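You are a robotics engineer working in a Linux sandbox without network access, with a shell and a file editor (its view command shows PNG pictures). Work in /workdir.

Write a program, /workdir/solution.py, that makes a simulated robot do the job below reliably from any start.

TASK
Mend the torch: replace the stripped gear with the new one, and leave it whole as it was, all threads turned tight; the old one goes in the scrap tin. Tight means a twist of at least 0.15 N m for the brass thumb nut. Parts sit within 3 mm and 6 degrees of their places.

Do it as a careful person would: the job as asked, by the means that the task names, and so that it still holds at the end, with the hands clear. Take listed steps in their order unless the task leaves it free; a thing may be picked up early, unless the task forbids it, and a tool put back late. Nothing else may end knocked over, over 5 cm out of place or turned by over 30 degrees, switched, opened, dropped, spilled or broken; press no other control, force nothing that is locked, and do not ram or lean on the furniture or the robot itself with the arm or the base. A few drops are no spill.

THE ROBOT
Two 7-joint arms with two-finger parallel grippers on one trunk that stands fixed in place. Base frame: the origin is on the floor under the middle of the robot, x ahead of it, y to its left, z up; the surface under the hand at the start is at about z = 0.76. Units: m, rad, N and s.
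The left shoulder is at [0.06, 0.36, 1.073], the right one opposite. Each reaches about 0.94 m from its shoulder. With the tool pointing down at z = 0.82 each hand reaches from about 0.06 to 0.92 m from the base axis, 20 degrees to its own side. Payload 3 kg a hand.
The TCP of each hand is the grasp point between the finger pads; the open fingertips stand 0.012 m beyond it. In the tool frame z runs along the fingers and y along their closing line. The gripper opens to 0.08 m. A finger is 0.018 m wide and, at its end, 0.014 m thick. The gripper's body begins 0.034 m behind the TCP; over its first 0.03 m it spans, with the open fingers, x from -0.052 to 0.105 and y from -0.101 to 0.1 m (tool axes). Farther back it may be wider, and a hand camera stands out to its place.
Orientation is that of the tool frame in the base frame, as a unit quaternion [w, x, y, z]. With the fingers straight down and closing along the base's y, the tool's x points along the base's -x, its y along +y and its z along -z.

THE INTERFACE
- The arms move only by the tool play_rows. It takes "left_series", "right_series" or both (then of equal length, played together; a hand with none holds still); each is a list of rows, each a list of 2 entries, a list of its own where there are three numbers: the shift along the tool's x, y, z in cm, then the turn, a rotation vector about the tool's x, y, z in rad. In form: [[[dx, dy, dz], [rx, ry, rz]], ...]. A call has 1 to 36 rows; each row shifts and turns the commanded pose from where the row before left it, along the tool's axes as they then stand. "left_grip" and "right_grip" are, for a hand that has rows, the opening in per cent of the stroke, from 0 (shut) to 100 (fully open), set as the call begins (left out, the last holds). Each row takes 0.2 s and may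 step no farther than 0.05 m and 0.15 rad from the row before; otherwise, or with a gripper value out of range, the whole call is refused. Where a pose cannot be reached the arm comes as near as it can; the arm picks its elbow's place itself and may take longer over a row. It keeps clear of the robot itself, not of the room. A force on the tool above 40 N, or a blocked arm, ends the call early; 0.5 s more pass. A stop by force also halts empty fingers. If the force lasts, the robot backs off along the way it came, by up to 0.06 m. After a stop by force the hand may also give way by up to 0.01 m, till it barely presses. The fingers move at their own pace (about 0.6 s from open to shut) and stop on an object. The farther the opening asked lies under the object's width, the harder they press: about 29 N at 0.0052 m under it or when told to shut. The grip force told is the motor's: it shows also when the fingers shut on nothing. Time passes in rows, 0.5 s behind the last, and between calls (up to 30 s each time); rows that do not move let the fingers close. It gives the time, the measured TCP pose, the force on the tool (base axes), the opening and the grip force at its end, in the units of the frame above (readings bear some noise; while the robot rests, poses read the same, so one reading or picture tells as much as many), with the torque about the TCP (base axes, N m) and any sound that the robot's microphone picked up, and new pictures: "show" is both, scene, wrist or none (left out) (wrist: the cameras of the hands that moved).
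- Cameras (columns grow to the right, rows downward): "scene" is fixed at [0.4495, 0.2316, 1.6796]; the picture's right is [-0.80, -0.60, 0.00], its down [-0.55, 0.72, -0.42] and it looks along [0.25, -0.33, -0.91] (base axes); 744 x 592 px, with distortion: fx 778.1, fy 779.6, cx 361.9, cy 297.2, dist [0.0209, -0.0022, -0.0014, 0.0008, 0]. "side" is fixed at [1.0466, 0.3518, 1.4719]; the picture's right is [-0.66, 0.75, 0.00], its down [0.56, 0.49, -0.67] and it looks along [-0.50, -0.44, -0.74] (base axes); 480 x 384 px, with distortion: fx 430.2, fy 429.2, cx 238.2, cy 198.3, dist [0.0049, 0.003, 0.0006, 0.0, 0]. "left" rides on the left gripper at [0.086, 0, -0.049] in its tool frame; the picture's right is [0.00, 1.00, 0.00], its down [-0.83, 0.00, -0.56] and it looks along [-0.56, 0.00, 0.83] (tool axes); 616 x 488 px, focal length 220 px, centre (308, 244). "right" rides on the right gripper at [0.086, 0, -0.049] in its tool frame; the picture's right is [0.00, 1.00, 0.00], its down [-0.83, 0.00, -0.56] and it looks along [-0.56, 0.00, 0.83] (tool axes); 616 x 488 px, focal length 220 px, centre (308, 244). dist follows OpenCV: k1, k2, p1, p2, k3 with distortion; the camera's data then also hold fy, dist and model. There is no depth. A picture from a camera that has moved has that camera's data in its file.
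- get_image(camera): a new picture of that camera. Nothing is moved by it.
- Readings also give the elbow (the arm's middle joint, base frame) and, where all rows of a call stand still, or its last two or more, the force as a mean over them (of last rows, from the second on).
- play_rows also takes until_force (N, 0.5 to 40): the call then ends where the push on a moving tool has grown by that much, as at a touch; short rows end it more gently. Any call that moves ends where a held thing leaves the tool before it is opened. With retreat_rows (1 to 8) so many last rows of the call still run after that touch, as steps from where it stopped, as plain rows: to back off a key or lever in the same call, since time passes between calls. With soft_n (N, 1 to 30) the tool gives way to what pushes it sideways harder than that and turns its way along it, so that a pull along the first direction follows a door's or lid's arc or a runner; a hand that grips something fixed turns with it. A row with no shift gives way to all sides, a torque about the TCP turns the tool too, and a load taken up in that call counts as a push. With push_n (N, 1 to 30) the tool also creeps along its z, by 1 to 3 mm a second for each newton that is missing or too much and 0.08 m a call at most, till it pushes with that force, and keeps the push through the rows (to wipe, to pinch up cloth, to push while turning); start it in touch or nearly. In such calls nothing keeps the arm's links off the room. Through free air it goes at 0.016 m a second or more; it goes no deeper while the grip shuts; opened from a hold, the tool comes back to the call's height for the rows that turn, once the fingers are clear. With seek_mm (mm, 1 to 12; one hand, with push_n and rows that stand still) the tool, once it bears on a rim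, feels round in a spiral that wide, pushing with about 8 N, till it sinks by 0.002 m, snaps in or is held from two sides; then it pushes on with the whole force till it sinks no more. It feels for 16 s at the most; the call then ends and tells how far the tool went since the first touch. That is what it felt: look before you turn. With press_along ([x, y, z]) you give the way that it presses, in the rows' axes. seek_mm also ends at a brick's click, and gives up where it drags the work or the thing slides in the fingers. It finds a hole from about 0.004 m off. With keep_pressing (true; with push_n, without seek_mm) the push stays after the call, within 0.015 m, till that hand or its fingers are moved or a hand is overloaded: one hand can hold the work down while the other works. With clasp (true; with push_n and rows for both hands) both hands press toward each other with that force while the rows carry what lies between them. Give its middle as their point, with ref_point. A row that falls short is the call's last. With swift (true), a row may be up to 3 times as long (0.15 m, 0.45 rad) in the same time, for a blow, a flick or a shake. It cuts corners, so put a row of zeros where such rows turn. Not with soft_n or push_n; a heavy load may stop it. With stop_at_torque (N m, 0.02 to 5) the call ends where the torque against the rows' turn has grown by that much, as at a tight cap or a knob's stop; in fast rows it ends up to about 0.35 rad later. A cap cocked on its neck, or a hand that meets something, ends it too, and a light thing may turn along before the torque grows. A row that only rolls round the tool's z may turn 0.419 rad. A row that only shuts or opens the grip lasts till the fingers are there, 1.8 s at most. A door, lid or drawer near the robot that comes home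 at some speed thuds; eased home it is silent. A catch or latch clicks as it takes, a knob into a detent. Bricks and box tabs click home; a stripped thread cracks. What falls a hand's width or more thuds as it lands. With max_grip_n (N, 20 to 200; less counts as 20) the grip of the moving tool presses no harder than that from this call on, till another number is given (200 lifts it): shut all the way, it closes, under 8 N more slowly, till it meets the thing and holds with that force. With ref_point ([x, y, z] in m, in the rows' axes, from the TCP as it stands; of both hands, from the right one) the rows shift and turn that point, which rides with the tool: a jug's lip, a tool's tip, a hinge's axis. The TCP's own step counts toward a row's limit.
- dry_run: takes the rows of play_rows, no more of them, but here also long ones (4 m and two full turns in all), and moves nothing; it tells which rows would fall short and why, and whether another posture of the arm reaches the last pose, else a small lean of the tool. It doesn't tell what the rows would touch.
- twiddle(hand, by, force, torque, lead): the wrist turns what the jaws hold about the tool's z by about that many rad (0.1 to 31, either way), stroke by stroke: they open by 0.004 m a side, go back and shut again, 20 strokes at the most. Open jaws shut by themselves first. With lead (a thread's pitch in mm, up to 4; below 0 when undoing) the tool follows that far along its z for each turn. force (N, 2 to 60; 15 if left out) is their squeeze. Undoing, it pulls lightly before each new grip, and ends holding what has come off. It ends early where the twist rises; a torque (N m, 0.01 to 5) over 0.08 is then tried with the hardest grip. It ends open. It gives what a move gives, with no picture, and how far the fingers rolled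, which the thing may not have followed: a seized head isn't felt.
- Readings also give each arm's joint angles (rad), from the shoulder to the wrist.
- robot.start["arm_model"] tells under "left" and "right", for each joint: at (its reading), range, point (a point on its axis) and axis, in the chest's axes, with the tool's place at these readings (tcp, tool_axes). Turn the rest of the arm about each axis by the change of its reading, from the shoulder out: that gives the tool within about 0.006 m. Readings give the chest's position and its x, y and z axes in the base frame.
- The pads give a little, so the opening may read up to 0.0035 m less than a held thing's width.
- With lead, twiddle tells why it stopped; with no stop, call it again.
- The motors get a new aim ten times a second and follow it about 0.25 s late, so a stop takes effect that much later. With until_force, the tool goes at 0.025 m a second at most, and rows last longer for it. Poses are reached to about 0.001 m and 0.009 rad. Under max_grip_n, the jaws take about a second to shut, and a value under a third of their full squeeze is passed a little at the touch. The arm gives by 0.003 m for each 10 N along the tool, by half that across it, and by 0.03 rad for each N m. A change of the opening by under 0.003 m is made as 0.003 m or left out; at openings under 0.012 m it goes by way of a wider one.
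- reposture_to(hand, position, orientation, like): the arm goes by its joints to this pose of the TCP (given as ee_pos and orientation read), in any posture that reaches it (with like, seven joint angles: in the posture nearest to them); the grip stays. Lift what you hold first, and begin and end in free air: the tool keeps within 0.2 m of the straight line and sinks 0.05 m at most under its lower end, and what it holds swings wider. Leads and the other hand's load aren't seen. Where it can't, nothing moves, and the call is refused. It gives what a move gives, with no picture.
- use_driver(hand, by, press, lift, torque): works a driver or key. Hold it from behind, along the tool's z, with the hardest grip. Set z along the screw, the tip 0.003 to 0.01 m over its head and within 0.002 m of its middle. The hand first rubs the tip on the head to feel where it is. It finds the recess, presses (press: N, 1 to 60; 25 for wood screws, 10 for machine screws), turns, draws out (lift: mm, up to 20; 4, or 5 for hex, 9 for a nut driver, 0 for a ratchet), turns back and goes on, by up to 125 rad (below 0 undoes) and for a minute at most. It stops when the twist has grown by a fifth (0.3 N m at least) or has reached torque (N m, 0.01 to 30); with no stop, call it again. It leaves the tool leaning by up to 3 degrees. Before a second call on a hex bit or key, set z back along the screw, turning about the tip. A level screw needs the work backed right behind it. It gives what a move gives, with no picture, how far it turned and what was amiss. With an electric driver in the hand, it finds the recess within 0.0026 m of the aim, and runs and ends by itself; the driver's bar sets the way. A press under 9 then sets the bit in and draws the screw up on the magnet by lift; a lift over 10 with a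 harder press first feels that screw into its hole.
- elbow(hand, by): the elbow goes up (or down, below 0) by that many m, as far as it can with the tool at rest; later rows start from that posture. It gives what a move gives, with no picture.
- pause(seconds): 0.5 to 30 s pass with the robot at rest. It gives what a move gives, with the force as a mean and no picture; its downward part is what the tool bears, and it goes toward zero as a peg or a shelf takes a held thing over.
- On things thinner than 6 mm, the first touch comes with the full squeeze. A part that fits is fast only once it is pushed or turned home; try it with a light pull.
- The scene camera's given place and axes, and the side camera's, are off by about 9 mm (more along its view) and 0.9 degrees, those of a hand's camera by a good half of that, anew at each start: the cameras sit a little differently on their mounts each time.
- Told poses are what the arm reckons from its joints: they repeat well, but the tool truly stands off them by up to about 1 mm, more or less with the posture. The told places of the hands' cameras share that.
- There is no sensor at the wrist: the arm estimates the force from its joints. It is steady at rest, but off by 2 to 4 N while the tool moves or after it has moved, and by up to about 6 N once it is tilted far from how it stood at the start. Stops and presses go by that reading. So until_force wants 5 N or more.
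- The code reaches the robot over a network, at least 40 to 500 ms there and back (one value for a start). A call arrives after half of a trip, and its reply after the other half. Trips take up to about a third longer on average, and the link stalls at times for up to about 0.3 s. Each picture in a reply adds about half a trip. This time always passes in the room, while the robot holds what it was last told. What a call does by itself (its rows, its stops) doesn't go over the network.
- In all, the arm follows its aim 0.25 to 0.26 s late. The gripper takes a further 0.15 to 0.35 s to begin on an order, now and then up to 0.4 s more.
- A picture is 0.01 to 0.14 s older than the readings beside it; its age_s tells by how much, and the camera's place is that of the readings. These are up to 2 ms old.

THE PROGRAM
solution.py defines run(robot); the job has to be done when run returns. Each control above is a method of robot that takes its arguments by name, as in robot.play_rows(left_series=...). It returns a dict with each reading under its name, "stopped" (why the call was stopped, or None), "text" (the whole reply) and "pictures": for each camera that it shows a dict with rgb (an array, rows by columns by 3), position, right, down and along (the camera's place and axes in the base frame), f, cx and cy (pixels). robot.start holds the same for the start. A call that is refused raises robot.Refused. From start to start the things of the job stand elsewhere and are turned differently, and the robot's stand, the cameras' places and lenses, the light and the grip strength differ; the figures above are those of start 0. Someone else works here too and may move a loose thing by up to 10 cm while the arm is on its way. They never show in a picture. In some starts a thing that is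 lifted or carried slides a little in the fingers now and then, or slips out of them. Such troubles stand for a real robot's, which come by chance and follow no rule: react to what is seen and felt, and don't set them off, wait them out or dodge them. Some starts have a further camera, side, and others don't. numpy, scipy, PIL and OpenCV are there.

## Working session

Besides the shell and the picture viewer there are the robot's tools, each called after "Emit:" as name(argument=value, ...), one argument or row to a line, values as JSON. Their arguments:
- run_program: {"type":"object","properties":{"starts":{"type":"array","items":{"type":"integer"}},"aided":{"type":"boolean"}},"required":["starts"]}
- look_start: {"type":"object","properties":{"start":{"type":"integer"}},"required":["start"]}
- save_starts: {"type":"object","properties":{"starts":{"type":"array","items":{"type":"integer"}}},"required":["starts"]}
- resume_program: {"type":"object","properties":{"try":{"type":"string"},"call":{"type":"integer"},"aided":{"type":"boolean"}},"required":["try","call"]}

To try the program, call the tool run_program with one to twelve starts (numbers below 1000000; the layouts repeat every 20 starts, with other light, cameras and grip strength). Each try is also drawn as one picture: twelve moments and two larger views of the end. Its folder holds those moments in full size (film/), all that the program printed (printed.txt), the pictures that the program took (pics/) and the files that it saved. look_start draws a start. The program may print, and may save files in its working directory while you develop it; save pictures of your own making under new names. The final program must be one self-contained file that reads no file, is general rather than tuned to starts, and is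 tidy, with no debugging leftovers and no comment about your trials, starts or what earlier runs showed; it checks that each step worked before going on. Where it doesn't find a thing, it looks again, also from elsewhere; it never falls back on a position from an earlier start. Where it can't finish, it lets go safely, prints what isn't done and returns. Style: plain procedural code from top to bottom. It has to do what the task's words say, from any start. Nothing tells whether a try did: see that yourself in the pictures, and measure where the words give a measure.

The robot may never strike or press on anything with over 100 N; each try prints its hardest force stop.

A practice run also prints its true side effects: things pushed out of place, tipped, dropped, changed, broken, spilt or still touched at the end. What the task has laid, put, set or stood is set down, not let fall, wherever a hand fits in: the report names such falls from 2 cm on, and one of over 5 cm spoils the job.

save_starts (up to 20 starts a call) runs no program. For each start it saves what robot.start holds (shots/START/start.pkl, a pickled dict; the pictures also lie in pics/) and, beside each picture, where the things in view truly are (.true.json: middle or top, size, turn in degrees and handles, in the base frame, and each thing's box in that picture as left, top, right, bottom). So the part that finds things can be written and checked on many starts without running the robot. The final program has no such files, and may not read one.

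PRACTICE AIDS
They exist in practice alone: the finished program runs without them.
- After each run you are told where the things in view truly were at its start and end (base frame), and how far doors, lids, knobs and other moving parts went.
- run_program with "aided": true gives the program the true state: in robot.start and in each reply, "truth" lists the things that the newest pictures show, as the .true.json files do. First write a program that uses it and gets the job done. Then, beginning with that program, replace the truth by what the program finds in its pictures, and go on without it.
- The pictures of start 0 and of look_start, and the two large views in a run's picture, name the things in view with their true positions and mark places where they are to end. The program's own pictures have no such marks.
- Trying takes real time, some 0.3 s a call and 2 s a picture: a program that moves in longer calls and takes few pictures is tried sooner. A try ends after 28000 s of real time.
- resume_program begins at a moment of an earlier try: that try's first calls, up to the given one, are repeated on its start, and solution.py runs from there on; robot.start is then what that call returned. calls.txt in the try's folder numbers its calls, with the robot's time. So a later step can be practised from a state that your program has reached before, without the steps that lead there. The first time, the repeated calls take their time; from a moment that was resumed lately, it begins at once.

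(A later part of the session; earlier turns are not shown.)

Emit:
run_program(
  starts=[0,8,14],
  aided=true,
)

```text
start 0: the program ran to its end; ended at 788 s after 425 calls; force stops 0; side effects: none; picture: runs/013_start0/film.png
truly, at the start (base frame, m): torch body middle [0.712, 0.036, 0.792], turned -77.0 degrees; new gear middle [0.607, 0.001, 0.769], turned -3.0 degrees; torch cover middle [0.719, 0.01, 0.798], turned -77.0 degrees; brass thumb nut middle [0.705, 0.068, 0.818], turned -77.0 degrees; brass thumb nut middle [0.737, -0.068, 0.818], turned -77.0 degrees; torch crank middle [0.728, -0.031, 0.842], turned -77.0 degrees; scrap top [0.673, -0.212, 0.764], turned -117.0 degrees; scrap tin middle [0.673, -0.212, 0.771], turned -117.0 degrees; leaflet middle [0.883, 0.051, 0.905], turned -93.0 degrees; dial middle [0.92, 0.37, 0.808], turned to 0.0 degrees (shut 0.0, open 355.0)
truly, at the end (base frame, m): torch body middle [0.701, 0.042, 0.792], turned -69.0 degrees; small white gear middle [0.697, 0.052, 0.781], turned -69.0 degrees; new gear middle [0.707, 0.026, 0.781], turned -137.0 degrees; blue gear bridge middle [0.643, -0.062, 0.767], turned -30.0 degrees; torch cover middle [0.703, 0.218, 0.786], turned -30.0 degrees; brass thumb nut middle [0.703, 0.299, 0.767], turned 134.0 degrees; brass thumb nut middle [0.748, 0.279, 0.767], turned 65.0 degrees; torch crank middle [0.733, 0.219, 0.826], turned 64.0 degrees; stripped gear middle [0.628, -0.142, 0.769], turned -60.0 degrees; scrap top [0.673, -0.212, 0.764], turned -117.0 degrees; scrap tin middle [0.673, -0.212, 0.771], turned -117.0 degrees
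truly, parts that move: dial turns from 0 (shut) to 355 (open) degrees: 0 at the start, 0 to 0 on the way, 0 at the end
ck1 survey  call 17 t=44 real=62
ck2 make_room  call 26 t=77 real=96
ck3 swing_crank  call 35 t=97 real=125
ck4 take_nuts_off  call 313 t=566 real=825
ck5 take_out cover call 325 t=594 real=865
ck6 take_out bridge call 337 t=620 real=896
ck7 take_out old gear call 349 t=646 real=922
Not done: the new gear does not sit in its place

start 8: the program ran to its end; ended at 241 s after 107 calls; force stops 0; side effects: none; picture: runs/013_start8/film.png
truly, at the start (base frame, m): torch body middle [0.711, 0.318, 0.792], turned -87.0 degrees; new gear middle [0.671, 0.011, 0.769], turned -133.0 degrees; torch cover middle [0.712, 0.291, 0.798], turned -87.0 degrees; brass thumb nut middle [0.709, 0.351, 0.818], turned -87.0 degrees; brass thumb nut middle [0.716, 0.212, 0.818], turned -87.0 degrees; torch crank middle [0.715, 0.249, 0.842], turned -87.0 degrees; scrap top [0.746, -0.09, 0.764], turned 101.0 degrees; scrap tin middle [0.746, -0.09, 0.771], turned 101.0 degrees
truly, at the end (base frame, m): torch body middle [0.769, 0.248, 0.792], turned -142.0 degrees; new gear middle [0.671, 0.011, 0.769], turned -133.0 degrees; big black gear middle [0.727, 0.215, 0.808], turned -47.0 degrees; torch cover middle [0.748, 0.231, 0.798], turned -142.0 degrees; brass thumb nut middle [0.629, 0.503, 0.767], turned 124.0 degrees; brass thumb nut middle [0.685, 0.182, 0.819], turned -170.0 degrees; torch crank middle [0.737, 0.204, 0.842], turned -47.0 degrees; scrap top [0.746, -0.09, 0.764], turned 101.0 degrees
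truly, parts that move: dial turns from 0 (shut) to 355 (open) degrees: 0 at the start, 0 to 0 on the way, 0 at the end
ck1 survey  call 17 t=42 real=62
ck2 make_room  call 17 t=42 real=63
ck3 swing_crank  call 26 t=76 real=100
Not done: the tail nut is not between the fingers

start 14: the program ran to its end; ended at 136 s after 54 calls; force stops 0; side effects: none; picture: runs/013_start14/film.png
truly, at the start (base frame, m): torch body middle [0.775, 0.265, 0.792], turned -91.0 degrees; new gear middle [0.813, 0.1, 0.769], turned -51.0 degrees; torch cover middle [0.775, 0.238, 0.798], turned -91.0 degrees; brass thumb nut middle [0.776, 0.298, 0.818], turned -91.0 degrees; brass thumb nut middle [0.774, 0.159, 0.818], turned -91.0 degrees; torch crank middle [0.775, 0.196, 0.842], turned -91.0 degrees; scrap top [0.878, -0.039, 0.764], turned 10.0 degrees; scrap tin middle [0.878, -0.039, 0.771], turned 10.0 degrees
truly, at the end (base frame, m): torch body middle [0.745, 0.272, 0.792], turned -120.0 degrees; new gear middle [0.742, 0.067, 0.769], turned -51.0 degrees; big black gear middle [0.718, 0.225, 0.808], turned -28.0 degrees; torch cover middle [0.732, 0.248, 0.798], turned -120.0 degrees; brass thumb nut middle [0.761, 0.3, 0.819], turned 124.0 degrees; brass thumb nut middle [0.692, 0.179, 0.818], turned -120.0 degrees; torch crank middle [0.732, 0.218, 0.842], turned -28.0 degrees; scrap top [0.878, -0.039, 0.764], turned 10.0 degrees
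truly, parts that move: dial turns from 0 (shut) to 355 (open) degrees: 0 at the start, 0 to 0 on the way, 0 at the end
ck1 survey  call 17 t=40 real=61
ck2 make_room  call 29 t=78 real=95
ck3 swing_crank  call 38 t=95 real=120
Not done: the head nut is not between the fingers
```

```bash
cd /workdir && ls runs/013_start14 && cut -c1-230 runs/013_start14/log.txt
```

```text
calls.txt
ck1.pkl
ck2.pkl
ck3.pkl
film
film.png
fits.pkl
log.txt
pics
printed.txt
solution.py
> survey
  #1 [4] r n=15   (450.0 -450.7 1030.3 y0.2) F=[0.1, -0.7, 1.1] Tz=-0.01 w=0.0799 g=0.0  
  #2 [5] l n=4   (500.1 300.0 999.8 y0.1) F=[-1.1, 0.6, -0.3] Tz=0.01 w=0.0799 g=0.1  
  > find_furniture [view]
  #4 [10] l n=9   (450.9 450.5 1030.4 y0.1) F=[-1.2, 1.4, 0.5] Tz=0.09 w=0.0799 g=0.0  
  #5 [13] r n=12 0.075  (669.1 -299.9 1001.0 y-0.2) F=[-0.4, 0.4, 0.6] Tz=0.05 w=0.0751 g=0.0  
  #7 [16] r n=8 0.05  (669.9 -159.1 1000.5 y0.1) F=[-0.8, 0.3, 0.7] Tz=-0.12 w=0.05 g=0.1  
  #9 [20] r n=8 0.03  (671.2 -20.0 999.9 y0.0) F=[-0.8, 0.9, 0.2] Tz=-0.03 w=0.03 g=0.2  
  > calibrate right [view, view, view]
  < calibrate 0.9435 2s
  #11 [27] r n=20   (451.6 -450.7 1031.8 y0.0) F=[-0.3, 0.9, -0.1] Tz=0.03 w=0.03 g=0.1  
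  #12 [32] l n=19 0.075  (670.4 59.3 1000.4 y-0.3) F=[-1.1, -0.6, 1.5] Tz=0.11 w=0.0751 g=0.0  
  #14 [36] l n=8 0.05  (674.6 220.0 999.7 y-0.1) F=[0.9, -0.1, -0.5] Tz=-0.07 w=0.05 g=0.0  
  #16 [40] l n=8 0.03  (675.3 380.3 1000.2 y-0.1) F=[0.4, 1.2, 0.0] Tz=0.09 w=0.03 g=0.1  
  > calibrate left [view, view, view]
  < calibrate 0.9405 2s
  > find_furniture [view, view, view, view, view]
  > search [view, view, view, view, view] [body, old gear, bridge, cover, crank]
  < search [(774.9 239.7 760.2 y-90.6), 0.9527] 4s
  > search [view, view, view, view, view] [tin]
  < search [(880.8 -38.3 759.7 y10.0), 0.8000] 6s
  > search [view, view, view, view, view] [new gear]
  < search [(811.5 101.4 760.4 y-0.0), 0.9574] 1s
< survey None 61s
> make_room
  > best_torch_place
  < best_torch_place (774.9 239.7 760.2 y-90.6) 1s
  > bring_near new gear (811.5 101.4 760.4 y-0.0) [arr]
    > free_spot left new gear (811.5 101.4 760.4 y-0.0) 4.1888 -0.5000 [arr]
    < free_spot [0.0100, (741.7 68.3 760.0 y0.0)] 1s
    > grasp left new gear 4.1888 -0.5000
      #18 [61] l n=24 0.024  (808.3 96.7 833.4 y-119.7) F=[-1.5, 0.0, 0.7] Tz=-0.15 w=0.024 g=0.2  
      > find left new gear
        fit@19 new gear q=0.65 (813.0 101.1 760.4 y-0.0) d=[ 1.5 -0.3  0.4  0.   0.1 -0. ] err [0.  1.1 0.4]  tilt 0
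      < find True 2s
      #20 [63] l n=3   (809.6 95.3 814.0 y-120.0) F=[-0.7, 0.1, 1.0] Tz=-0.17 w=0.024 g=0.0  
      #21 [65] l n=8  {'until_force': 7} (810.6 96.2 783.9 y-120.0) F=[-0.6, -0.1, 1.0] Tz=-0.08 w=0.024 g=0.0  
      #22 [67] l n=1 0 {'max_grip_n': 20} (810.7 96.2 783.9 y-120.0) F=[-0.9, 0.3, 3.2] Tz=-0.06 w=0.0108 g=21.2  
    < grasp True 18s
    > lift left new gear
      #23 [69] l n=5   (810.5 96.3 802.7 y-120.0) F=[-0.9, 0.0, -0.4] Tz=-0.18 w=0.0108 g=21.0  
      fit@24 new gear q=0.44 (815.2 102.0 780.4 y-0.0) d=[  1.9   0.7   0.9  -0.2 -10.2   0. ] err [2.2 3.  1.4]  tilt 0
    < lift True 4s
    > set_down left new gear (741.7 68.3 760.0 y0.0)
      #25 [72] l n=6   (738.9 63.3 813.9 y-120.1) F=[-1.0, 0.8, 0.3] Tz=-0.15 w=0.0108 g=21.1  
      fit@26 new gear q=0.49 (741.6 67.9 790.6 y-0.0) d=[ 0.  -0.7  0.3  2.  -4.4  0. ] err [0.6 0.9 0.6]  tilt 0
      #27 [75] l n=9  {'until_force': 7} (739.5 62.9 783.8 y-120.1) F=[-1.7, 0.4, 3.8] Tz=-0.14 w=0.0108 g=21.0  
      #28 [76] l n=1 0.024  (739.1 63.0 782.2 y-120.1) F=[-1.6, -0.2, 0.1] Tz=-0.04 w=0.0238 g=0.1  
      #29 [78] l n=5   (738.4 63.3 831.8 y-120.0) F=[-0.9, -1.1, 0.7] Tz=-0.2 w=0.0238 g=0.1  
    < set_down True 10s
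  < bring_near True 33s
  > slide_torch (774.9 239.7 760.2 y-90.6)
  < slide_torch None 0s
< make_room (-0.0 -0.0 -0.0 y0.0) 34s
> swing_crank 1.6500
  > grasp left crank
    #30 [80] l n=9 0.032  (775.0 213.7 891.7 y-90.6) F=[-0.7, -0.5, 2.2] Tz=-0.06 w=0.0319 g=0.0  
    > find left crank
      fit@31 body q=0.91 (775.3 239.1 759.9 y-90.6) d=[ 0.5  0.4 -0.1  1.6 -1.   0.9] err [ 0.5  1.1 -0.1] 0.4 tilt 0
    < find True 1s
    #32 [83] l n=3   (774.5 212.0 870.8 y-90.6) F=[-1.0, 0.0, 0.9] Tz=-0.06 w=0.0319 g=0.1  
    #33 [85] l n=8  {'until_force': 7} (774.5 213.0 841.4 y-90.2) F=[0.8, 1.4, 1.5] Tz=-0.17 w=0.0319 g=0.0  
    #34 [86] l n=1 0 {'max_grip_n': 50} (774.4 213.0 841.3 y-90.2) F=[0.6, 1.4, 1.5] Tz=-0.18 w=0.0192 g=45.3  
  < grasp True 8s
  #35 [91] l n=21   (773.9 212.5 841.5 y4.1) F=[0.4, -0.6, -0.2] Tz=-0.1 w=0.0192 g=44.9  
  #36 [92] l n=1 0.032  (774.0 213.0 841.5 y4.1) F=[-0.3, 1.1, 0.1] Tz=-0.11 w=0.0321 g=0.0  
  #37 [94] l n=5   (774.2 212.9 891.5 y4.1) F=[0.1, 0.1, 0.3] Tz=-0.08 w=0.0321 g=0.0  
  fit@38 body q=0.96 (775.2 239.5 760.1 y-90.7) d=[-0.3 -0.1  0.2  0.8  1.  -1.6] err [0.5 0.5 0.1] 0.3 tilt 0
  > seen_in_torch crank view 0.5000
    fit@38 crank q=0.88 (775.6 213.0 771.8 y3.8) d=[  0.8  -0.   -0.3  -3.3 -10.2  -0.3] 
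  < seen_in_torch [  -0.1    0.8   -0.3    5.9  -10.5 1649.6] 0s
< swing_crank None 26s
> take_nuts_off
  > free_spot left cover (775.2 239.5 760.1 y-90.7)
  < free_spot [0.0100, (801.5 448.4 760.0 y-30.0)] 1s
  > free_spot left bridge (775.2 239.5 760.1 y-90.7)
  < free_spot [0.0100, (741.8 8.3 760.0 y-90.0)] 1s
  > free_spot left old gear (880.8 -38.3 759.7 y10.0)
  < free_spot [0.0100, (726.8 -51.7 760.0 y-90.0)] 1s
  > unscrew head nut
    > stroke_limits head nut
    < stroke_limits [-3.1851, 1.4149] 0s
    > grasp left head nut -1.6025
      #39 [105] l n=28 0.032  (775.8 299.1 878.8 y177.6) F=[-0.6, 0.1, 0.7] Tz=-0.03 w=0.0321 g=0.0  
      > find left head nut
        fit@40 body q=0.82 (775.5 239.8 759.6 y-90.5) d=[-0.3  0.3 -0.4  0.6 -2.   2.5] err [ 0.8  0.8 -0.4] 0.5 tilt 0
      < find True 2s
      #41 [107] l n=3   (775.3 298.5 857.8 y177.3) F=[-0.8, -0.2, 0.2] Tz=-0.02 w=0.0321 g=0.0  
      #42 [109] l n=8  {'until_force': 7} (775.8 299.2 828.4 y177.7) F=[-0.8, 1.2, 2.3] Tz=0.0 w=0.0321 g=0.0  
      #43 [111] l n=1 0 {'max_grip_n': 50} (775.8 299.2 828.5 y177.7) F=[-3.5, -0.7, -0.4] Tz=0.1 w=0.024 g=45.1  
    < grasp True 12s
    #44 [113] l n=7  {'push_n': 10} (776.9 299.9 828.6 y-153.7) F=[-4.1, 1.1, 9.9] Tz=-0.13 w=0.024 g=45.0  
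    #45 [116] l n=11   (777.1 300.0 829.3 y81.2) F=[-4.0, 0.4, 10.6] Tz=-0.07 w=0.024 g=44.5  
    > stroke_limits head nut
    < stroke_limits [-3.1845, 1.4155] 0s
    #46 [118] l n=1 0.032  (777.1 300.0 829.3 y81.2) F=[-1.2, 0.0, -1.2] Tz=-0.09 w=0.0319 g=0.0  
    #47 [121] l n=12   (775.9 299.1 822.9 y177.3) F=[-1.2, 0.0, 0.3] Tz=0.07 w=0.0319 g=0.1  
    fit@48 body q=0.10 (775.8 238.7 760.5 y-91.8) d=[  1.1   0.3   0.8  -0.2  -0.4 -23. ] err [30.6 -9.3  0.4] 28.2 tilt 0
    > seen_in_torch head nut view
      fit@48 head nut q=0.16 (777.6 295.3 811.8 y177.6) d=[ -1.8   4.    0.5 -24.7 -37.7  -0. ] err [15.6 -8.7 -0.2]  tilt 0
    #49 [123] l n=2   (775.7 299.7 828.0 y177.6) F=[-1.7, 2.2, -0.8] Tz=-0.03 w=0.0319 g=0.1  
    #50 [124] l n=1 0 {'max_grip_n': 50} (775.9 300.0 828.1 y177.6) F=[-1.2, 2.7, 0.1] Tz=0.02 w=0.0197 g=44.9  
#51 [126] l n=1 0.0277  (775.8 299.7 828.0 y177.6) F=[-2.2, 1.9, 0.1] Tz=0.04 w=0.0278 g=0.1  
#52 [133] l n=33   (451.7 449.5 1031.5 y0.0) F=[-0.6, 1.3, -0.9] Tz=-0.04 w=0.0278 g=0.1  
#53 [134] r n=1 0.038  (451.4 -450.9 1031.9 y-0.0) F=[-0.5, 0.6, 0.3] Tz=-0.12 w=0.0381 g=0.1  
#54 [136] r n=4   (450.1 -450.0 1029.3 y0.0) F=[0.1, 0.7, 0.1] Tz=0.19 w=0.0381 g=0.0  
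```

View /workdir/runs/013_start14/film.png

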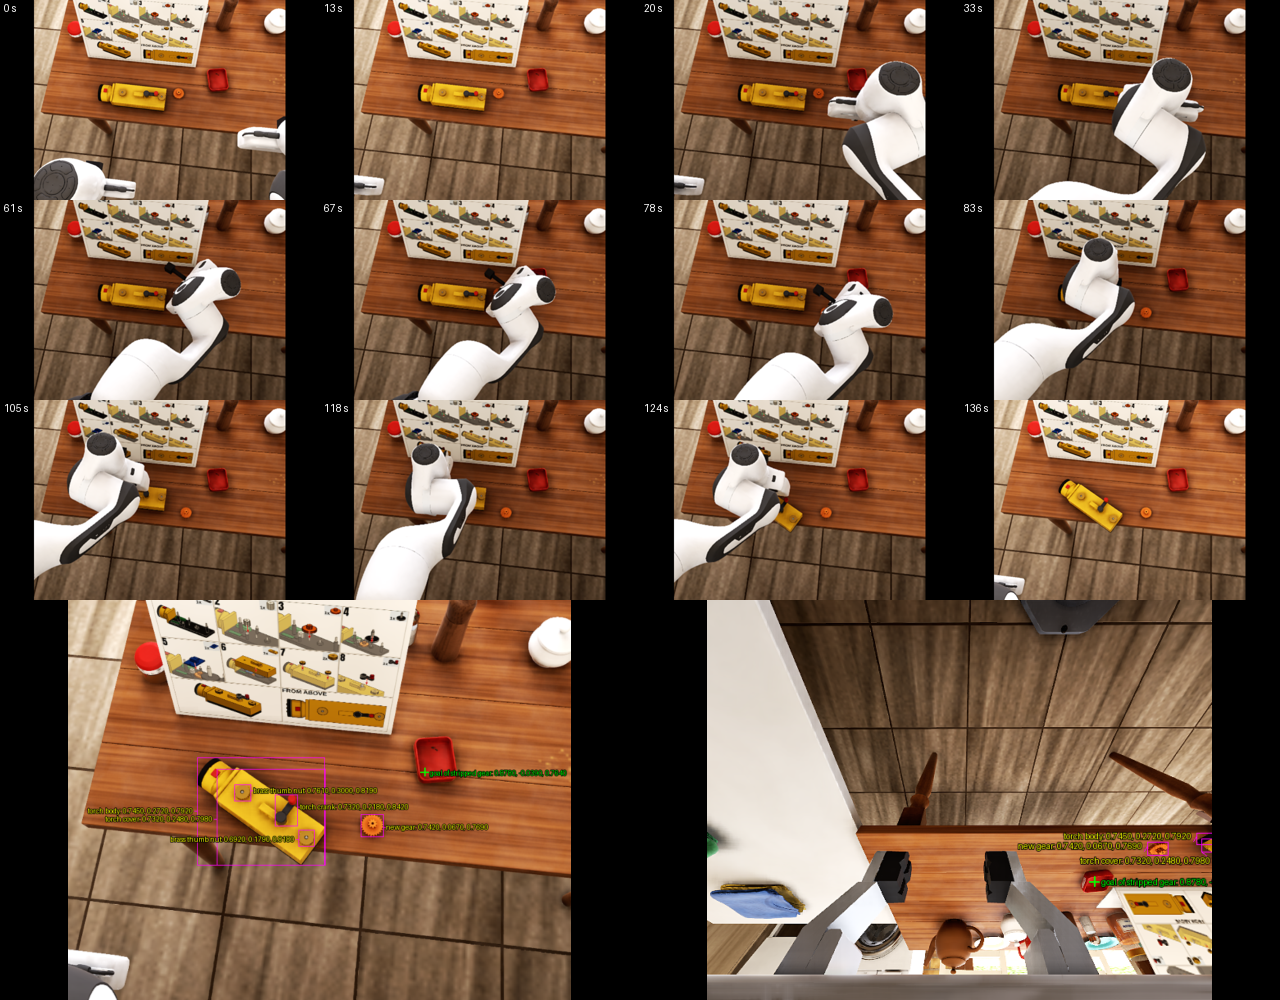

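```bash
cd /workdir && sed -n '/> take_nuts_off/,$p' runs/013_start8/log.txt | cut -c1-190 | grep -v stroke_limits | grep -v seen_in_torch
```

```text
> take_nuts_off
  > free_spot left cover (712.3 291.5 759.7 y-87.4)
  < free_spot [0.0100, (703.1 139.9 760.0 y0.0)] 1s
  > free_spot left bridge (712.3 291.5 759.7 y-87.4)
  < free_spot [0.0096, (643.1 259.9 760.0 y180.0)] 0s
  > free_spot left old gear (751.5 -91.7 758.8 y100.1)
  < free_spot [0.0100, (658.2 -60.1 760.0 y-90.0)] 0s
  > unscrew head nut
    > grasp left head nut -1.5893
      #27 [84] l n=27 0.032  (708.8 350.6 878.2 y-178.6) F=[-1.1, 1.3, 0.2] Tz=0.02 w=0.0321 g=0.0  
      > find left head nut
        fit@28 body q=0.87 (710.9 290.4 759.7 y-87.4) d=[ 1.  -1.4 -0.3 -1.3 -2.6  0.1] err [-1.4 -0.6 -0.4] -0.4 tilt 0
      < find True 2s
      #29 [86] l n=3   (709.4 350.7 858.1 y-178.5) F=[1.4, 1.3, 2.4] Tz=-0.03 w=0.0321 g=0.2  
      #30 [88] l n=8  {'until_force': 7} (707.2 349.2 827.9 y-177.9) F=[1.5, 0.2, 1.7] Tz=-0.02 w=0.0321 g=0.1  
      #31 [90] l n=1 0 {'max_grip_n': 50} (707.9 349.8 828.0 y-177.9) F=[1.9, 0.3, 1.5] Tz=-0.12 w=0.0239 g=40.2  
    < grasp True 12s
    #32 [92] l n=7  {'push_n': 10} (708.3 349.3 828.0 y-149.9) F=[2.4, 0.5, 8.0] Tz=-0.01 w=0.0239 g=39.8  
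    #33 [95] l n=11   (708.6 351.4 828.6 y85.5) F=[0.0, 3.1, 10.3] Tz=0.01 w=0.0239 g=39.4  
    #34 [96] l n=1 0.032  (708.5 351.4 828.5 y85.5) F=[1.1, -0.5, -0.9] Tz=0.0 w=0.0319 g=0.0  
    #35 [100] l n=12   (707.6 349.4 823.1 y-178.7) F=[3.7, 2.1, 0.0] Tz=-0.06 w=0.0319 g=0.1  
    fit@36 body q=0.74 (706.5 290.7 759.4 y-92.4) d=[ -0.5  -4.4  -0.3  -4.2   2.8 -87.4] err [-1.4 -0.3 -0.6] -0.4 tilt 0
      fit@36 head nut q=0.63 (712.1 349.7 812.5 y176.5) d=[-2.9  0.2  1.4 51.2  4.3  0. ] err [ 2.1 -1.3  0.5]  tilt 0
    #37 [102] l n=2   (709.2 350.6 828.0 y176.4) F=[0.8, 0.8, -1.1] Tz=0.04 w=0.0319 g=0.0  
    #38 [103] l n=1 0 {'max_grip_n': 50} (709.2 350.7 828.0 y176.6) F=[1.5, 0.8, -1.0] Tz=0.03 w=0.0233 g=40.1  
    #39 [106] l n=12   (710.0 351.2 829.1 y84.9) F=[1.8, 2.4, -0.8] Tz=-0.01 w=0.0231 g=40.1  
    #40 [108] l n=1 0.032  (710.0 351.2 829.1 y84.8) F=[1.9, 1.6, -0.8] Tz=-0.04 w=0.0321 g=0.1  
    #41 [111] l n=12   (709.8 350.6 829.1 y-178.7) F=[1.1, 2.0, 0.0] Tz=-0.12 w=0.0321 g=0.1  
    fit@42 body q=0.77 (706.7 290.9 759.7 y-92.0) d=[-0.2  0.2  0.3 -2.   0.1  5.7] err [-1.4 -0.2 -0.3] -0.0 tilt 0
      fit@42 head nut q=0.78 (713.2 350.3 814.1 y-178.1) d=[-4.   0.1  2.  32.7 15.9  0. ] err [ 3.2 -0.7  2.1]  tilt 0
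    #43 [113] l n=1   (709.9 350.2 829.5 y-178.2) F=[0.4, 1.5, 0.7] Tz=-0.07 w=0.0321 g=0.1  
    #44 [114] l n=1 0 {'max_grip_n': 50} (709.9 350.5 829.6 y-178.2) F=[0.6, 2.0, 0.7] Tz=-0.08 w=0.0237 g=40.6  
    #45 [117] l n=12   (709.9 350.9 830.2 y85.2) F=[-0.7, -0.1, 2.3] Tz=-0.11 w=0.0231 g=40.2  
    #46 [119] l n=1 0.032  (710.4 350.2 829.0 y85.1) F=[0.4, 0.3, 0.2] Tz=-0.09 w=0.0321 g=0.1  
    #47 [122] l n=12   (709.5 350.4 829.4 y-179.1) F=[0.7, 1.5, -0.4] Tz=-0.13 w=0.0321 g=0.0  
    fit@48 body q=0.76 (707.1 291.3 759.3 y-91.8) d=[-0.5  0.4 -0.3 -0.5  1.2  3.3] err [-1.1 -0.7 -0.6] 0.2 tilt 0
      fit@48 head nut q=0.73 (711.5 350.5 813.6 y-178.3) d=[ -2.1   0.3   1.   13.9 -12.3   0. ] err [ 1.5 -0.5  0.6]  tilt 0
    #49 [124] l n=1   (710.0 351.5 830.4 y-178.1) F=[1.3, 1.2, 0.4] Tz=-0.11 w=0.0321 g=0.1  
    #50 [125] l n=1 0 {'max_grip_n': 50} (710.0 351.6 830.4 y-178.1) F=[1.3, 1.2, 0.3] Tz=-0.08 w=0.0239 g=40.3  
    #51 [128] l n=12   (710.0 351.5 831.2 y85.4) F=[-0.4, 1.2, 1.0] Tz=0.02 w=0.0239 g=40.4  
    #52 [130] l n=1 0.032  (709.6 351.4 830.4 y85.1) F=[1.5, 0.9, -1.2] Tz=0.03 w=0.0319 g=0.2  
    #53 [133] l n=12   (709.9 351.1 830.2 y-178.7) F=[2.1, 1.1, -0.8] Tz=-0.01 w=0.0319 g=0.2  
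    fit@54 body q=0.79 (707.1 291.8 759.6 y-91.6) d=[-0.5  0.   0.3 -1.  -0.9  4.9] err [-1.2 -0.2 -0.4] -0.6 tilt 0
      fit@54 head nut q=0.70 (713.2 351.3 815.4 y-178.2) d=[-4.   0.1  1.9 23.7  4.7  0. ] err [ 3.2 -0.7  1.4]  tilt 0
    #55 [135] l n=1   (709.6 352.3 831.5 y-178.3) F=[1.9, 2.4, -0.8] Tz=0.0 w=0.0319 g=0.1  
    #56 [136] l n=1 0 {'max_grip_n': 50} (709.5 352.1 831.3 y-178.3) F=[2.5, 2.3, -0.9] Tz=0.01 w=0.0237 g=40.6  
    #57 [139] l n=12   (709.4 352.6 832.3 y85.2) F=[-0.5, 3.7, 1.7] Tz=0.11 w=0.0237 g=40.2  
    #58 [141] l n=1 0.032  (709.6 351.6 831.1 y85.2) F=[1.4, 2.1, -0.6] Tz=0.02 w=0.0317 g=0.0  
    #59 [144] l n=12   (709.1 351.7 831.2 y-178.9) F=[0.6, 0.2, -0.9] Tz=0.06 w=0.0317 g=0.2  
    fit@60 body q=0.78 (706.9 292.1 759.8 y-91.3) d=[-0.3 -0.2  0.2 -2.2 -1.   4.1] err [-1.4 -0.9 -0.2] -0.3 tilt 0
      fit@60 head nut q=0.70 (711.4 351.8 815.6 y-178.2) d=[-2.5 -0.1  1.2  5.9  0.3  0. ] err [ 1.4 -0.2  0.6]  tilt 0
    #61 [146] l n=1   (709.1 351.8 831.4 y-178.3) F=[-0.1, 0.3, -0.9] Tz=0.06 w=0.0317 g=0.2  
    #62 [147] l n=1 0 {'max_grip_n': 50} (709.6 352.1 831.4 y-178.3) F=[0.0, 0.9, -1.4] Tz=0.04 w=0.0231 g=40.0  
    #63 [150] l n=12   (710.1 352.6 832.1 y85.1) F=[0.5, 2.5, -1.2] Tz=0.0 w=0.0231 g=39.8  
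    #64 [151] l n=1 0.032  (709.8 352.3 832.1 y85.1) F=[0.5, 1.2, 0.0] Tz=-0.02 w=0.0321 g=0.1  
    #65 [154] l n=12   (709.7 352.4 831.9 y-179.0) F=[-0.3, 0.4, -0.5] Tz=-0.02 w=0.0321 g=0.1  
    fit@66 body q=0.76 (707.2 292.7 759.6 y-91.1) d=[-0.6  0.2 -0.2 -1.  -0.2  3.7] err [-1.3 -0.3 -0.4] -0.1 tilt 0
      fit@66 head nut q=0.76 (712.8 352.3 816.8 y-178.1) d=[-3.8  0.   1.8  7.3 15.8 -0. ] err [ 2.8 -0.7  1.8]  tilt 0
    #67 [157] l n=1   (709.9 352.6 832.8 y-177.9) F=[-0.3, 0.1, 0.2] Tz=-0.07 w=0.0321 g=0.0  
    #68 [158] l n=1 0 {'max_grip_n': 50} (709.6 352.5 831.7 y-177.9) F=[-0.9, -0.1, -0.2] Tz=-0.09 w=0.0237 g=40.4  
    #69 [161] l n=12   (709.5 352.6 832.4 y85.2) F=[-0.9, 2.9, -1.5] Tz=-0.15 w=0.0237 g=40.2  
    #70 [163] l n=1 0.032  (709.5 352.6 832.3 y85.2) F=[-0.6, 2.3, -1.4] Tz=-0.14 w=0.0317 g=0.1  
    #71 [166] l n=12   (709.6 352.4 831.7 y-178.9) F=[2.7, 0.6, -0.5] Tz=-0.03 w=0.0317 g=0.2  
    fit@72 body q=0.79 (707.6 293.0 759.9 y-90.8) d=[-0.3  0.4  0.3 -0.8  0.   6.3] err [-1.   0.  -0.1] 0.2 tilt 0
      fit@72 head nut q=0.74 (710.1 352.5 816.4 y-177.9) d=[-1.   0.   0.4 13.4  0.6 -0. ] err [ 0.1 -0.5  0.4]  tilt 0
    #73 [168] l n=1   (709.2 353.0 833.8 y-177.8) F=[1.4, 1.2, 0.4] Tz=-0.08 w=0.0317 g=0.0  
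    #74 [169] l n=1 0 {'max_grip_n': 50} (709.2 352.8 833.5 y-177.8) F=[1.5, 1.3, 0.0] Tz=-0.1 w=0.0239 g=40.0  
    #75 [172] l n=12   (709.2 353.4 834.4 y85.5) F=[-0.9, 1.6, 2.8] Tz=0.06 w=0.0239 g=40.0  
    #76 [174] l n=1 0.032  (709.7 352.6 833.1 y85.1) F=[0.4, 0.1, -0.6] Tz=0.01 w=0.0319 g=0.0  
    #77 [177] l n=12   (709.0 352.8 833.5 y-178.5) F=[0.2, 0.7, -1.8] Tz=-0.03 w=0.0319 g=0.2  
    fit@78 body q=0.76 (707.5 293.4 759.5 y-90.5) d=[-0.4 -0.1 -0.3  0.6  0.4  4.3] err [-1.3 -0.6 -0.5] -0.5 tilt 0
      fit@78 head nut q=0.72 (711.0 352.7 817.5 y-178.0) d=[-2.3  0.3  1.1 22.4  4.   0. ] err [ 2.  -0.3  0.5]  tilt 0
    #79 [179] l n=1   (709.2 352.6 833.4 y-177.9) F=[0.4, 0.7, -1.8] Tz=-0.03 w=0.0319 g=0.1  
    #80 [180] l n=1 0 {'max_grip_n': 50} (709.4 352.8 833.4 y-178.1) F=[0.6, 0.0, -1.1] Tz=-0.04 w=0.0231 g=40.0  
    #81 [183] l n=12   (709.6 353.5 834.1 y85.4) F=[-0.8, 0.7, 0.5] Tz=-0.12 w=0.0231 g=39.9  
    > comes_off head nut
      #82 [184] l n=3   (709.4 353.4 838.5 y85.1) F=[0.3, 1.0, -2.8] Tz=-0.08 w=0.0231 g=40.4  
      fit@83 body q=0.75 (709.1 293.9 759.2 y-90.5) d=[-0.5  1.6 -0.3 25.4  5.7  0.3] err [ 0.4 -0.1 -0.7] -0.5 tilt 0
    < comes_off True 5s
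    > lift left head nut
      #84 [188] l n=7   (709.7 353.3 868.8 y85.1) F=[1.5, 0.3, -2.6] Tz=-0.15 w=0.0231 g=39.9  
      fit@85 head nut q=0.62 (709.0 350.2 852.6 y85.3) d=[-2.6 -0.2  0.7 -3.8 -6.3  0. ] err [-1.  -2.8  1.6]  tilt 0
    < lift True 5s
  < unscrew True 189s
  > park head nut (709.0 350.2 852.6 y85.3) [arr]
    > free_spot left head nut (709.0 350.2 852.6 y85.3)
    < free_spot [0.0100, (628.1 499.9 760.0 y90.0)] 1s
    > set_down left head nut (628.1 499.9 760.0 y90.0)
      #86 [194] l n=15   (627.9 503.3 805.8 y89.8) F=[-0.7, 0.2, -0.1] Tz=-0.05 w=0.0231 g=39.8  
      fit@87 head nut q=0.92 (627.5 499.7 789.9 y90.0) d=[ -0.   -0.    0.1  -4.4 -12.2  -0. ] err [-0.5 -3.3  1.9]  tilt 1
      #88 [197] l n=8  {'until_force': 7} (628.9 503.6 777.2 y89.8) F=[-0.7, 0.6, 0.0] Tz=0.05 w=0.0231 g=40.1 STOP: stopped in row 8 (left hand): the force on the tool changed by as much as
      #89 [199] l n=1 0.032  (628.9 503.6 777.1 y89.8) F=[-0.6, 0.2, -0.2] Tz=0.05 w=0.0321 g=0.1  
      #90 [200] l n=5   (628.2 503.8 826.7 y89.8) F=[0.6, 1.9, -1.1] Tz=0.0 w=0.0321 g=0.1  
    < set_down True 15s
  > unscrew tail nut
    > grasp left tail nut -1.7423
      #92 [210] l n=41 0.032  (708.1 213.5 878.2 y169.4) F=[0.8, 1.6, -0.3] Tz=-0.05 w=0.0321 g=0.1  
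      > find left tail nut
        fit@93 body q=0.74 (707.7 293.8 759.2 y-90.7) d=[-0.4  0.2 -0.8 -1.8  8.4 -4.2] err [-1.  -0.2 -0.5] -0.7 tilt 0
      < find True 1s
      #94 [212] l n=3   (706.7 214.4 856.5 y169.4) F=[0.8, 0.8, 1.0] Tz=0.09 w=0.0321 g=0.0  
      #95 [215] l n=8  {'until_force': 7} (706.5 213.0 827.1 y169.6) F=[0.9, 1.0, 0.2] Tz=0.02 w=0.0321 g=0.0  
      #96 [216] l n=1 0 {'max_grip_n': 50} (707.1 213.2 826.9 y169.6) F=[-0.5, 1.4, -0.2] Tz=0.06 w=0.0235 g=40.2  
    < grasp True 13s
    #97 [218] l n=7  {'push_n': 10} (708.0 212.5 826.3 y-161.8) F=[-3.7, 1.8, 9.7] Tz=-0.04 w=0.0231 g=39.8  
    #98 [221] l n=11   (708.1 214.5 826.5 y73.2) F=[-0.2, 4.2, 9.9] Tz=-0.11 w=0.0231 g=39.8  
    #99 [222] l n=1 0.032  (708.0 214.4 826.5 y73.2) F=[1.7, 0.6, -0.7] Tz=-0.11 w=0.0321 g=0.1  
    #100 [225] l n=12   (706.2 213.3 823.1 y169.4) F=[1.7, 1.8, 2.7] Tz=0.01 w=0.0325 g=1.3  
    fit@101 body q=0.10 (707.7 293.5 760.5 y-91.9) d=[  0.2   0.    1.3  -0.2  -0.  -20.2] err [-63.4  48.5   0.7] 51.1 tilt 0
      fit@101 tail nut q=0.15 (706.1 211.4 813.5 y169.7) d=[  0.2   2.5   3.2 -15.2 -42.7  -0. ] err [19.1  3.4  1.5]  tilt 0
    #102 [228] l n=2   (706.6 213.8 824.7 y169.9) F=[0.8, -0.2, -4.3] Tz=0.0 w=0.0321 g=0.3  
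    #103 [229] l n=1 0 {'max_grip_n': 50} (707.6 214.1 826.2 y170.0) F=[1.8, 2.3, -1.5] Tz=-0.1 w=0.0 g=29.9  
#104 [230] l n=1 0.024  (707.5 214.0 826.0 y170.0) F=[1.8, 1.9, -1.4] Tz=-0.15 w=0.0239 g=0.0  
#105 [238] l n=34   (449.1 449.2 1029.5 y0.2) F=[0.4, -0.2, -0.6] Tz=-0.02 w=0.0239 g=0.0  
#106 [239] r n=1 0.038  (449.5 -450.4 1030.3 y0.0) F=[-0.1, 1.1, -0.7] Tz=-0.09 w=0.038 g=0.2  
#107 [240] r n=4   (450.4 -450.0 1030.4 y0.0) F=[-0.7, 1.0, -0.5] Tz=-0.09 w=0.038 g=0.1  
```

```bash
cd /workdir && sed -n '/> take_nuts_off/,/< take_nuts_off/p' runs/013_start0/log.txt | cut -c1-170 | grep -v stroke_limits | grep -v seen_in_torch | head -70
```

```text
> take_nuts_off
  > free_spot left cover (705.7 11.6 760.4 y-73.9)
  < free_spot [0.0100, (702.9 218.3 760.0 y-30.0)] 1s
  > free_spot left bridge (705.7 11.6 760.4 y-73.9)
  < free_spot [0.0099, (643.0 -81.8 760.0 y-120.0)] 1s
  > free_spot left old gear (676.6 -213.4 759.5 y61.7)
  < free_spot [0.0093, (628.0 -141.8 760.0 y-60.0)] 0s
  > unscrew head nut
    > grasp left head nut -2.2445
      #36 [107] l n=32 0.032  (689.4 68.5 878.7 y157.6) F=[-0.8, 1.7, 1.4] Tz=-0.06 w=0.0322 g=0.1  
      > find left head nut
        fit@37 body q=0.80 (707.3 10.7 760.7 y-73.7) d=[ 1.3  1.2  0.7  1.2 -7.2  2.1] err [ 0.7 -1.4  0.5] 0.3 tilt 0
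      < find True 2s
      #38 [110] l n=3   (690.1 68.8 858.8 y157.7) F=[-1.3, -0.3, 2.5] Tz=0.08 w=0.0322 g=0.1  
      #39 [112] l n=8  {'until_force': 7} (691.1 68.0 828.8 y157.7) F=[0.7, 0.1, 2.4] Tz=-0.07 w=0.0322 g=0.2  
      #40 [114] l n=1 0 {'max_grip_n': 50} (691.0 68.1 828.7 y157.7) F=[0.6, -0.5, 2.2] Tz=0.0 w=0.0242 g=29.2  
    < grasp True 13s
    #41 [116] l n=7  {'push_n': 10} (691.3 68.3 828.7 y-174.0) F=[-4.2, 3.3, 11.0] Tz=0.03 w=0.0242 g=29.5  
    #42 [119] l n=11   (691.7 66.3 829.0 y61.1) F=[-0.6, 1.4, 6.5] Tz=0.02 w=0.0242 g=29.2  
    #43 [122] l n=1 0.032  (691.6 66.3 829.0 y61.1) F=[0.0, 2.1, 0.3] Tz=0.04 w=0.0322 g=0.1  
    #44 [125] l n=12   (690.9 67.6 824.8 y157.3) F=[0.2, 2.2, 2.2] Tz=-0.09 w=0.0322 g=0.1  
    fit@45 body q=0.68 (707.2 8.8 760.4 y-74.3) d=[  1.7  -0.5  -0.3  -1.8   0.5 -10.1] err [-0.1 -0.2  0.3] -0.3 tilt 0
      fit@45 head nut q=0.62 (693.7 65.3 813.3 y157.0) d=[ -2.9   0.1   1.5  -3.6 -37.9   0. ] err [ 2.7 -1.7  1.3]  tilt 0
    #46 [128] l n=2   (690.8 66.9 828.7 y156.9) F=[-0.1, 1.1, 2.7] Tz=-0.18 w=0.0322 g=0.0  
    #47 [129] l n=1 0 {'max_grip_n': 50} (690.8 66.9 828.7 y156.9) F=[0.0, 0.9, 2.6] Tz=-0.19 w=0.0234 g=28.7  
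    #48 [132] l n=12   (690.9 67.3 829.3 y60.9) F=[0.7, 1.7, 2.2] Tz=-0.03 w=0.0234 g=29.4  
    #49 [134] l n=1 0.032  (691.4 66.0 829.4 y60.9) F=[-0.8, 1.1, 2.4] Tz=-0.06 w=0.0323 g=0.0  
    #50 [137] l n=12   (691.5 67.2 828.8 y157.2) F=[-1.3, 1.2, 1.6] Tz=-0.02 w=0.0323 g=0.0  
    fit@51 body q=0.66 (708.0 7.9 760.6 y-73.8) d=[1.1 0.5 0.1 3.4 1.6 8.7] err [ 0.4 -1.1  0.4] 0.2 tilt 0
      fit@51 head nut q=0.62 (693.6 64.8 814.1 y157.9) d=[ -2.5  -0.5   1.4 -24.6  -3.2   0. ] err [ 2.6 -1.2  2.1]  tilt 0
    #52 [140] l n=1   (690.6 66.1 829.4 y157.9) F=[-1.7, 1.7, 1.8] Tz=-0.04 w=0.0323 g=0.1  
    #53 [141] l n=1 0 {'max_grip_n': 50} (690.7 66.2 829.5 y157.9) F=[-1.4, 1.8, 1.9] Tz=-0.02 w=0.0238 g=28.5  
    #54 [144] l n=12   (691.3 66.5 830.1 y61.2) F=[-0.8, -0.5, 1.5] Tz=-0.08 w=0.0237 g=29.1  
    #55 [146] l n=1 0.032  (691.3 66.5 830.0 y61.3) F=[-0.2, -0.5, 1.5] Tz=-0.05 w=0.0317 g=0.0  
    #56 [149] l n=12   (691.3 65.9 830.2 y156.6) F=[-0.4, 0.5, 2.9] Tz=-0.04 w=0.0317 g=0.0  
    fit@57 body q=0.65 (708.7 8.5 760.7 y-73.6) d=[-0.3  0.8  0.1  3.1 -0.9  4. ] err [ 1.  -0.6  0.5] 0.4 tilt 0
      fit@57 head nut q=0.56 (694.3 64.8 815.0 y157.6) d=[ -3.   -0.1   1.4   3.4 -29.1   0. ] err [ 3.3 -1.2  2. ]  tilt 0
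    #58 [152] l n=1   (691.2 66.2 831.2 y157.6) F=[-0.5, 1.4, 2.4] Tz=-0.08 w=0.0317 g=0.1  
    #59 [153] l n=1 0 {'max_grip_n': 50} (691.2 66.2 831.1 y157.6) F=[-0.5, 1.6, 2.4] Tz=-0.08 w=0.0242 g=29.1  
    #60 [157] l n=12   (691.4 66.6 831.5 y60.9) F=[0.3, 2.8, 4.1] Tz=-0.1 w=0.0242 g=28.7  
    #61 [158] l n=1 0.032  (691.4 66.6 830.2 y60.8) F=[0.4, 3.1, 1.2] Tz=-0.05 w=0.0322 g=0.0  
    #62 [161] l n=12   (690.6 65.5 830.6 y157.3) F=[-0.5, 0.5, 2.1] Tz=0.02 w=0.0322 g=0.0  
    fit@63 body q=0.66 (708.9 9.1 760.8 y-73.5) d=[-0.5  0.4  0.1  6.8 -2.3  1.6] err [ 0.2 -1.   0.6] 0.5 tilt 0
      fit@63 head nut q=0.59 (694.1 65.5 815.7 y157.5) d=[ -3.   -0.3   1.4 -22.7  -6.3   0. ] err [ 3.1 -1.5  1.7]  tilt 0
    #64 [164] l n=1   (691.4 67.3 831.0 y157.5) F=[-1.7, -0.6, 1.8] Tz=0.05 w=0.0322 g=0.1  
    #65 [165] l n=1 0 {'max_grip_n': 50} (691.2 66.9 832.0 y157.4) F=[-0.9, -0.1, 1.8] Tz=0.05 w=0.0234 g=29.0  
    #66 [169] l n=12   (691.7 67.2 832.6 y61.2) F=[-0.3, 1.5, 4.6] Tz=-0.14 w=0.0235 g=29.1  
    #67 [170] l n=1 0.032  (691.7 67.0 831.4 y61.2) F=[-1.2, 2.3, 2.5] Tz=-0.05 w=0.0325 g=0.0  
    #68 [174] l n=12   (691.7 67.1 831.5 y157.2) F=[0.6, 0.6, 1.4] Tz=-0.09 w=0.0325 g=0.1  
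    fit@69 body q=0.68 (709.4 9.3 760.7 y-73.5) d=[-0.   0.5 -0.1  3.6  0.6 -0.2] err [ 0.7 -0.8  0.4] 0.5 tilt 0
      fit@69 head nut q=0.62 (695.0 65.1 816.5 y157.4) d=[ -3.8  -0.1   1.6  32.9 -30.4   0. ] err [ 4.  -1.9  1.5]  tilt 0
    #70 [176] l n=1   (691.6 66.9 831.7 y157.4) F=[1.0, 0.8, 1.4] Tz=-0.08 w=0.0325 g=0.0  
    #71 [178] l n=1 0 {'max_grip_n': 50} (690.7 66.7 831.7 y157.4) F=[1.3, 1.5, 1.3] Tz=-0.07 w=0.0237 g=28.5  
    #72 [181] l n=12   (691.2 67.2 832.3 y61.2) F=[-2.6, 2.7, 3.6] Tz=0.01 w=0.0237 g=29.4  
    #73 [182] l n=1 0.032  (691.2 67.2 832.3 y61.0) F=[-2.6, 1.4, 3.2] Tz=-0.02 w=0.0317 g=0.1  
    #74 [186] l n=12   (691.2 67.1 832.5 y157.2) F=[0.0, 0.5, 3.2] Tz=-0.1 w=0.0317 g=0.0  
    fit@75 body q=0.66 (709.5 9.5 760.7 y-72.7) d=[-0.2  0.2  0.  -0.2 -0.5 14.3] err [ 1.4 -0.7  0.4] 0.3 tilt 0
      fit@75 head nut q=0.54 (694.1 65.1 817.2 y158.3) d=[-3.7  0.1  1.6 20.8  6.3  0. ] err [ 3.1 -1.9  2.2]  tilt 0
    #76 [188] l n=1   (690.2 66.2 832.4 y158.1) F=[-0.6, 1.2, 1.1] Tz=-0.09 w=0.0317 g=0.1  
    #77 [190] l n=1 0 {'max_grip_n': 50} (690.5 66.6 832.4 y158.1) F=[-1.2, 1.9, 1.1] Tz=-0.07 w=0.0242 g=29.0  
    #78 [193] l n=12   (690.9 66.5 832.9 y60.9) F=[-2.6, 1.1, 2.1] Tz=-0.01 w=0.0242 g=29.0  
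    #79 [194] l n=1 0.032  (690.8 66.5 832.8 y61.0) F=[-1.6, -0.4, 1.4] Tz=-0.03 w=0.0322 g=0.0  
    #80 [198] l n=12   (691.1 66.2 832.9 y157.0) F=[-0.5, 2.2, 2.1] Tz=0.01 w=0.0322 g=0.0  
    fit@81 body q=0.68 (709.6 9.2 760.8 y-72.0) d=[ 0.3  0.1  0.1 -1.1  2.  11.5] err [ 1.3 -1.1  0.6] -0.0 tilt 0
      fit@81 head nut q=0.52 (692.8 65.4 817.7 y158.1) d=[ -2.4  -0.4   1.1 -33.8 -21.5  -0. ] err [ 2.8 -0.6  1.7]  tilt 0
    #82 [200] l n=1   (690.5 66.0 833.3 y158.0) F=[-0.1, 0.8, 1.5] Tz=0.01 w=0.0322 g=0.0  
    #83 [202] l n=1 0 {'max_grip_n': 50} (690.4 66.3 833.1 y158.0) F=[-0.1, 1.2, 1.2] Tz=0.0 w=0.0237 g=29.1  
    #84 [205] l n=12   (690.1 66.9 834.0 y61.3) F=[0.7, 0.0, 1.3] Tz=-0.2 w=0.0237 g=28.6  
    #85 [207] l n=1 0.032  (690.1 67.0 833.9 y61.1) F=[-0.4, 0.4, 1.4] Tz=-0.19 w=0.0317 g=0.1  
    #86 [210] l n=12   (690.0 66.9 833.6 y156.8) F=[-1.0, 2.5, 1.3] Tz=-0.1 w=0.0317 g=0.0  
```

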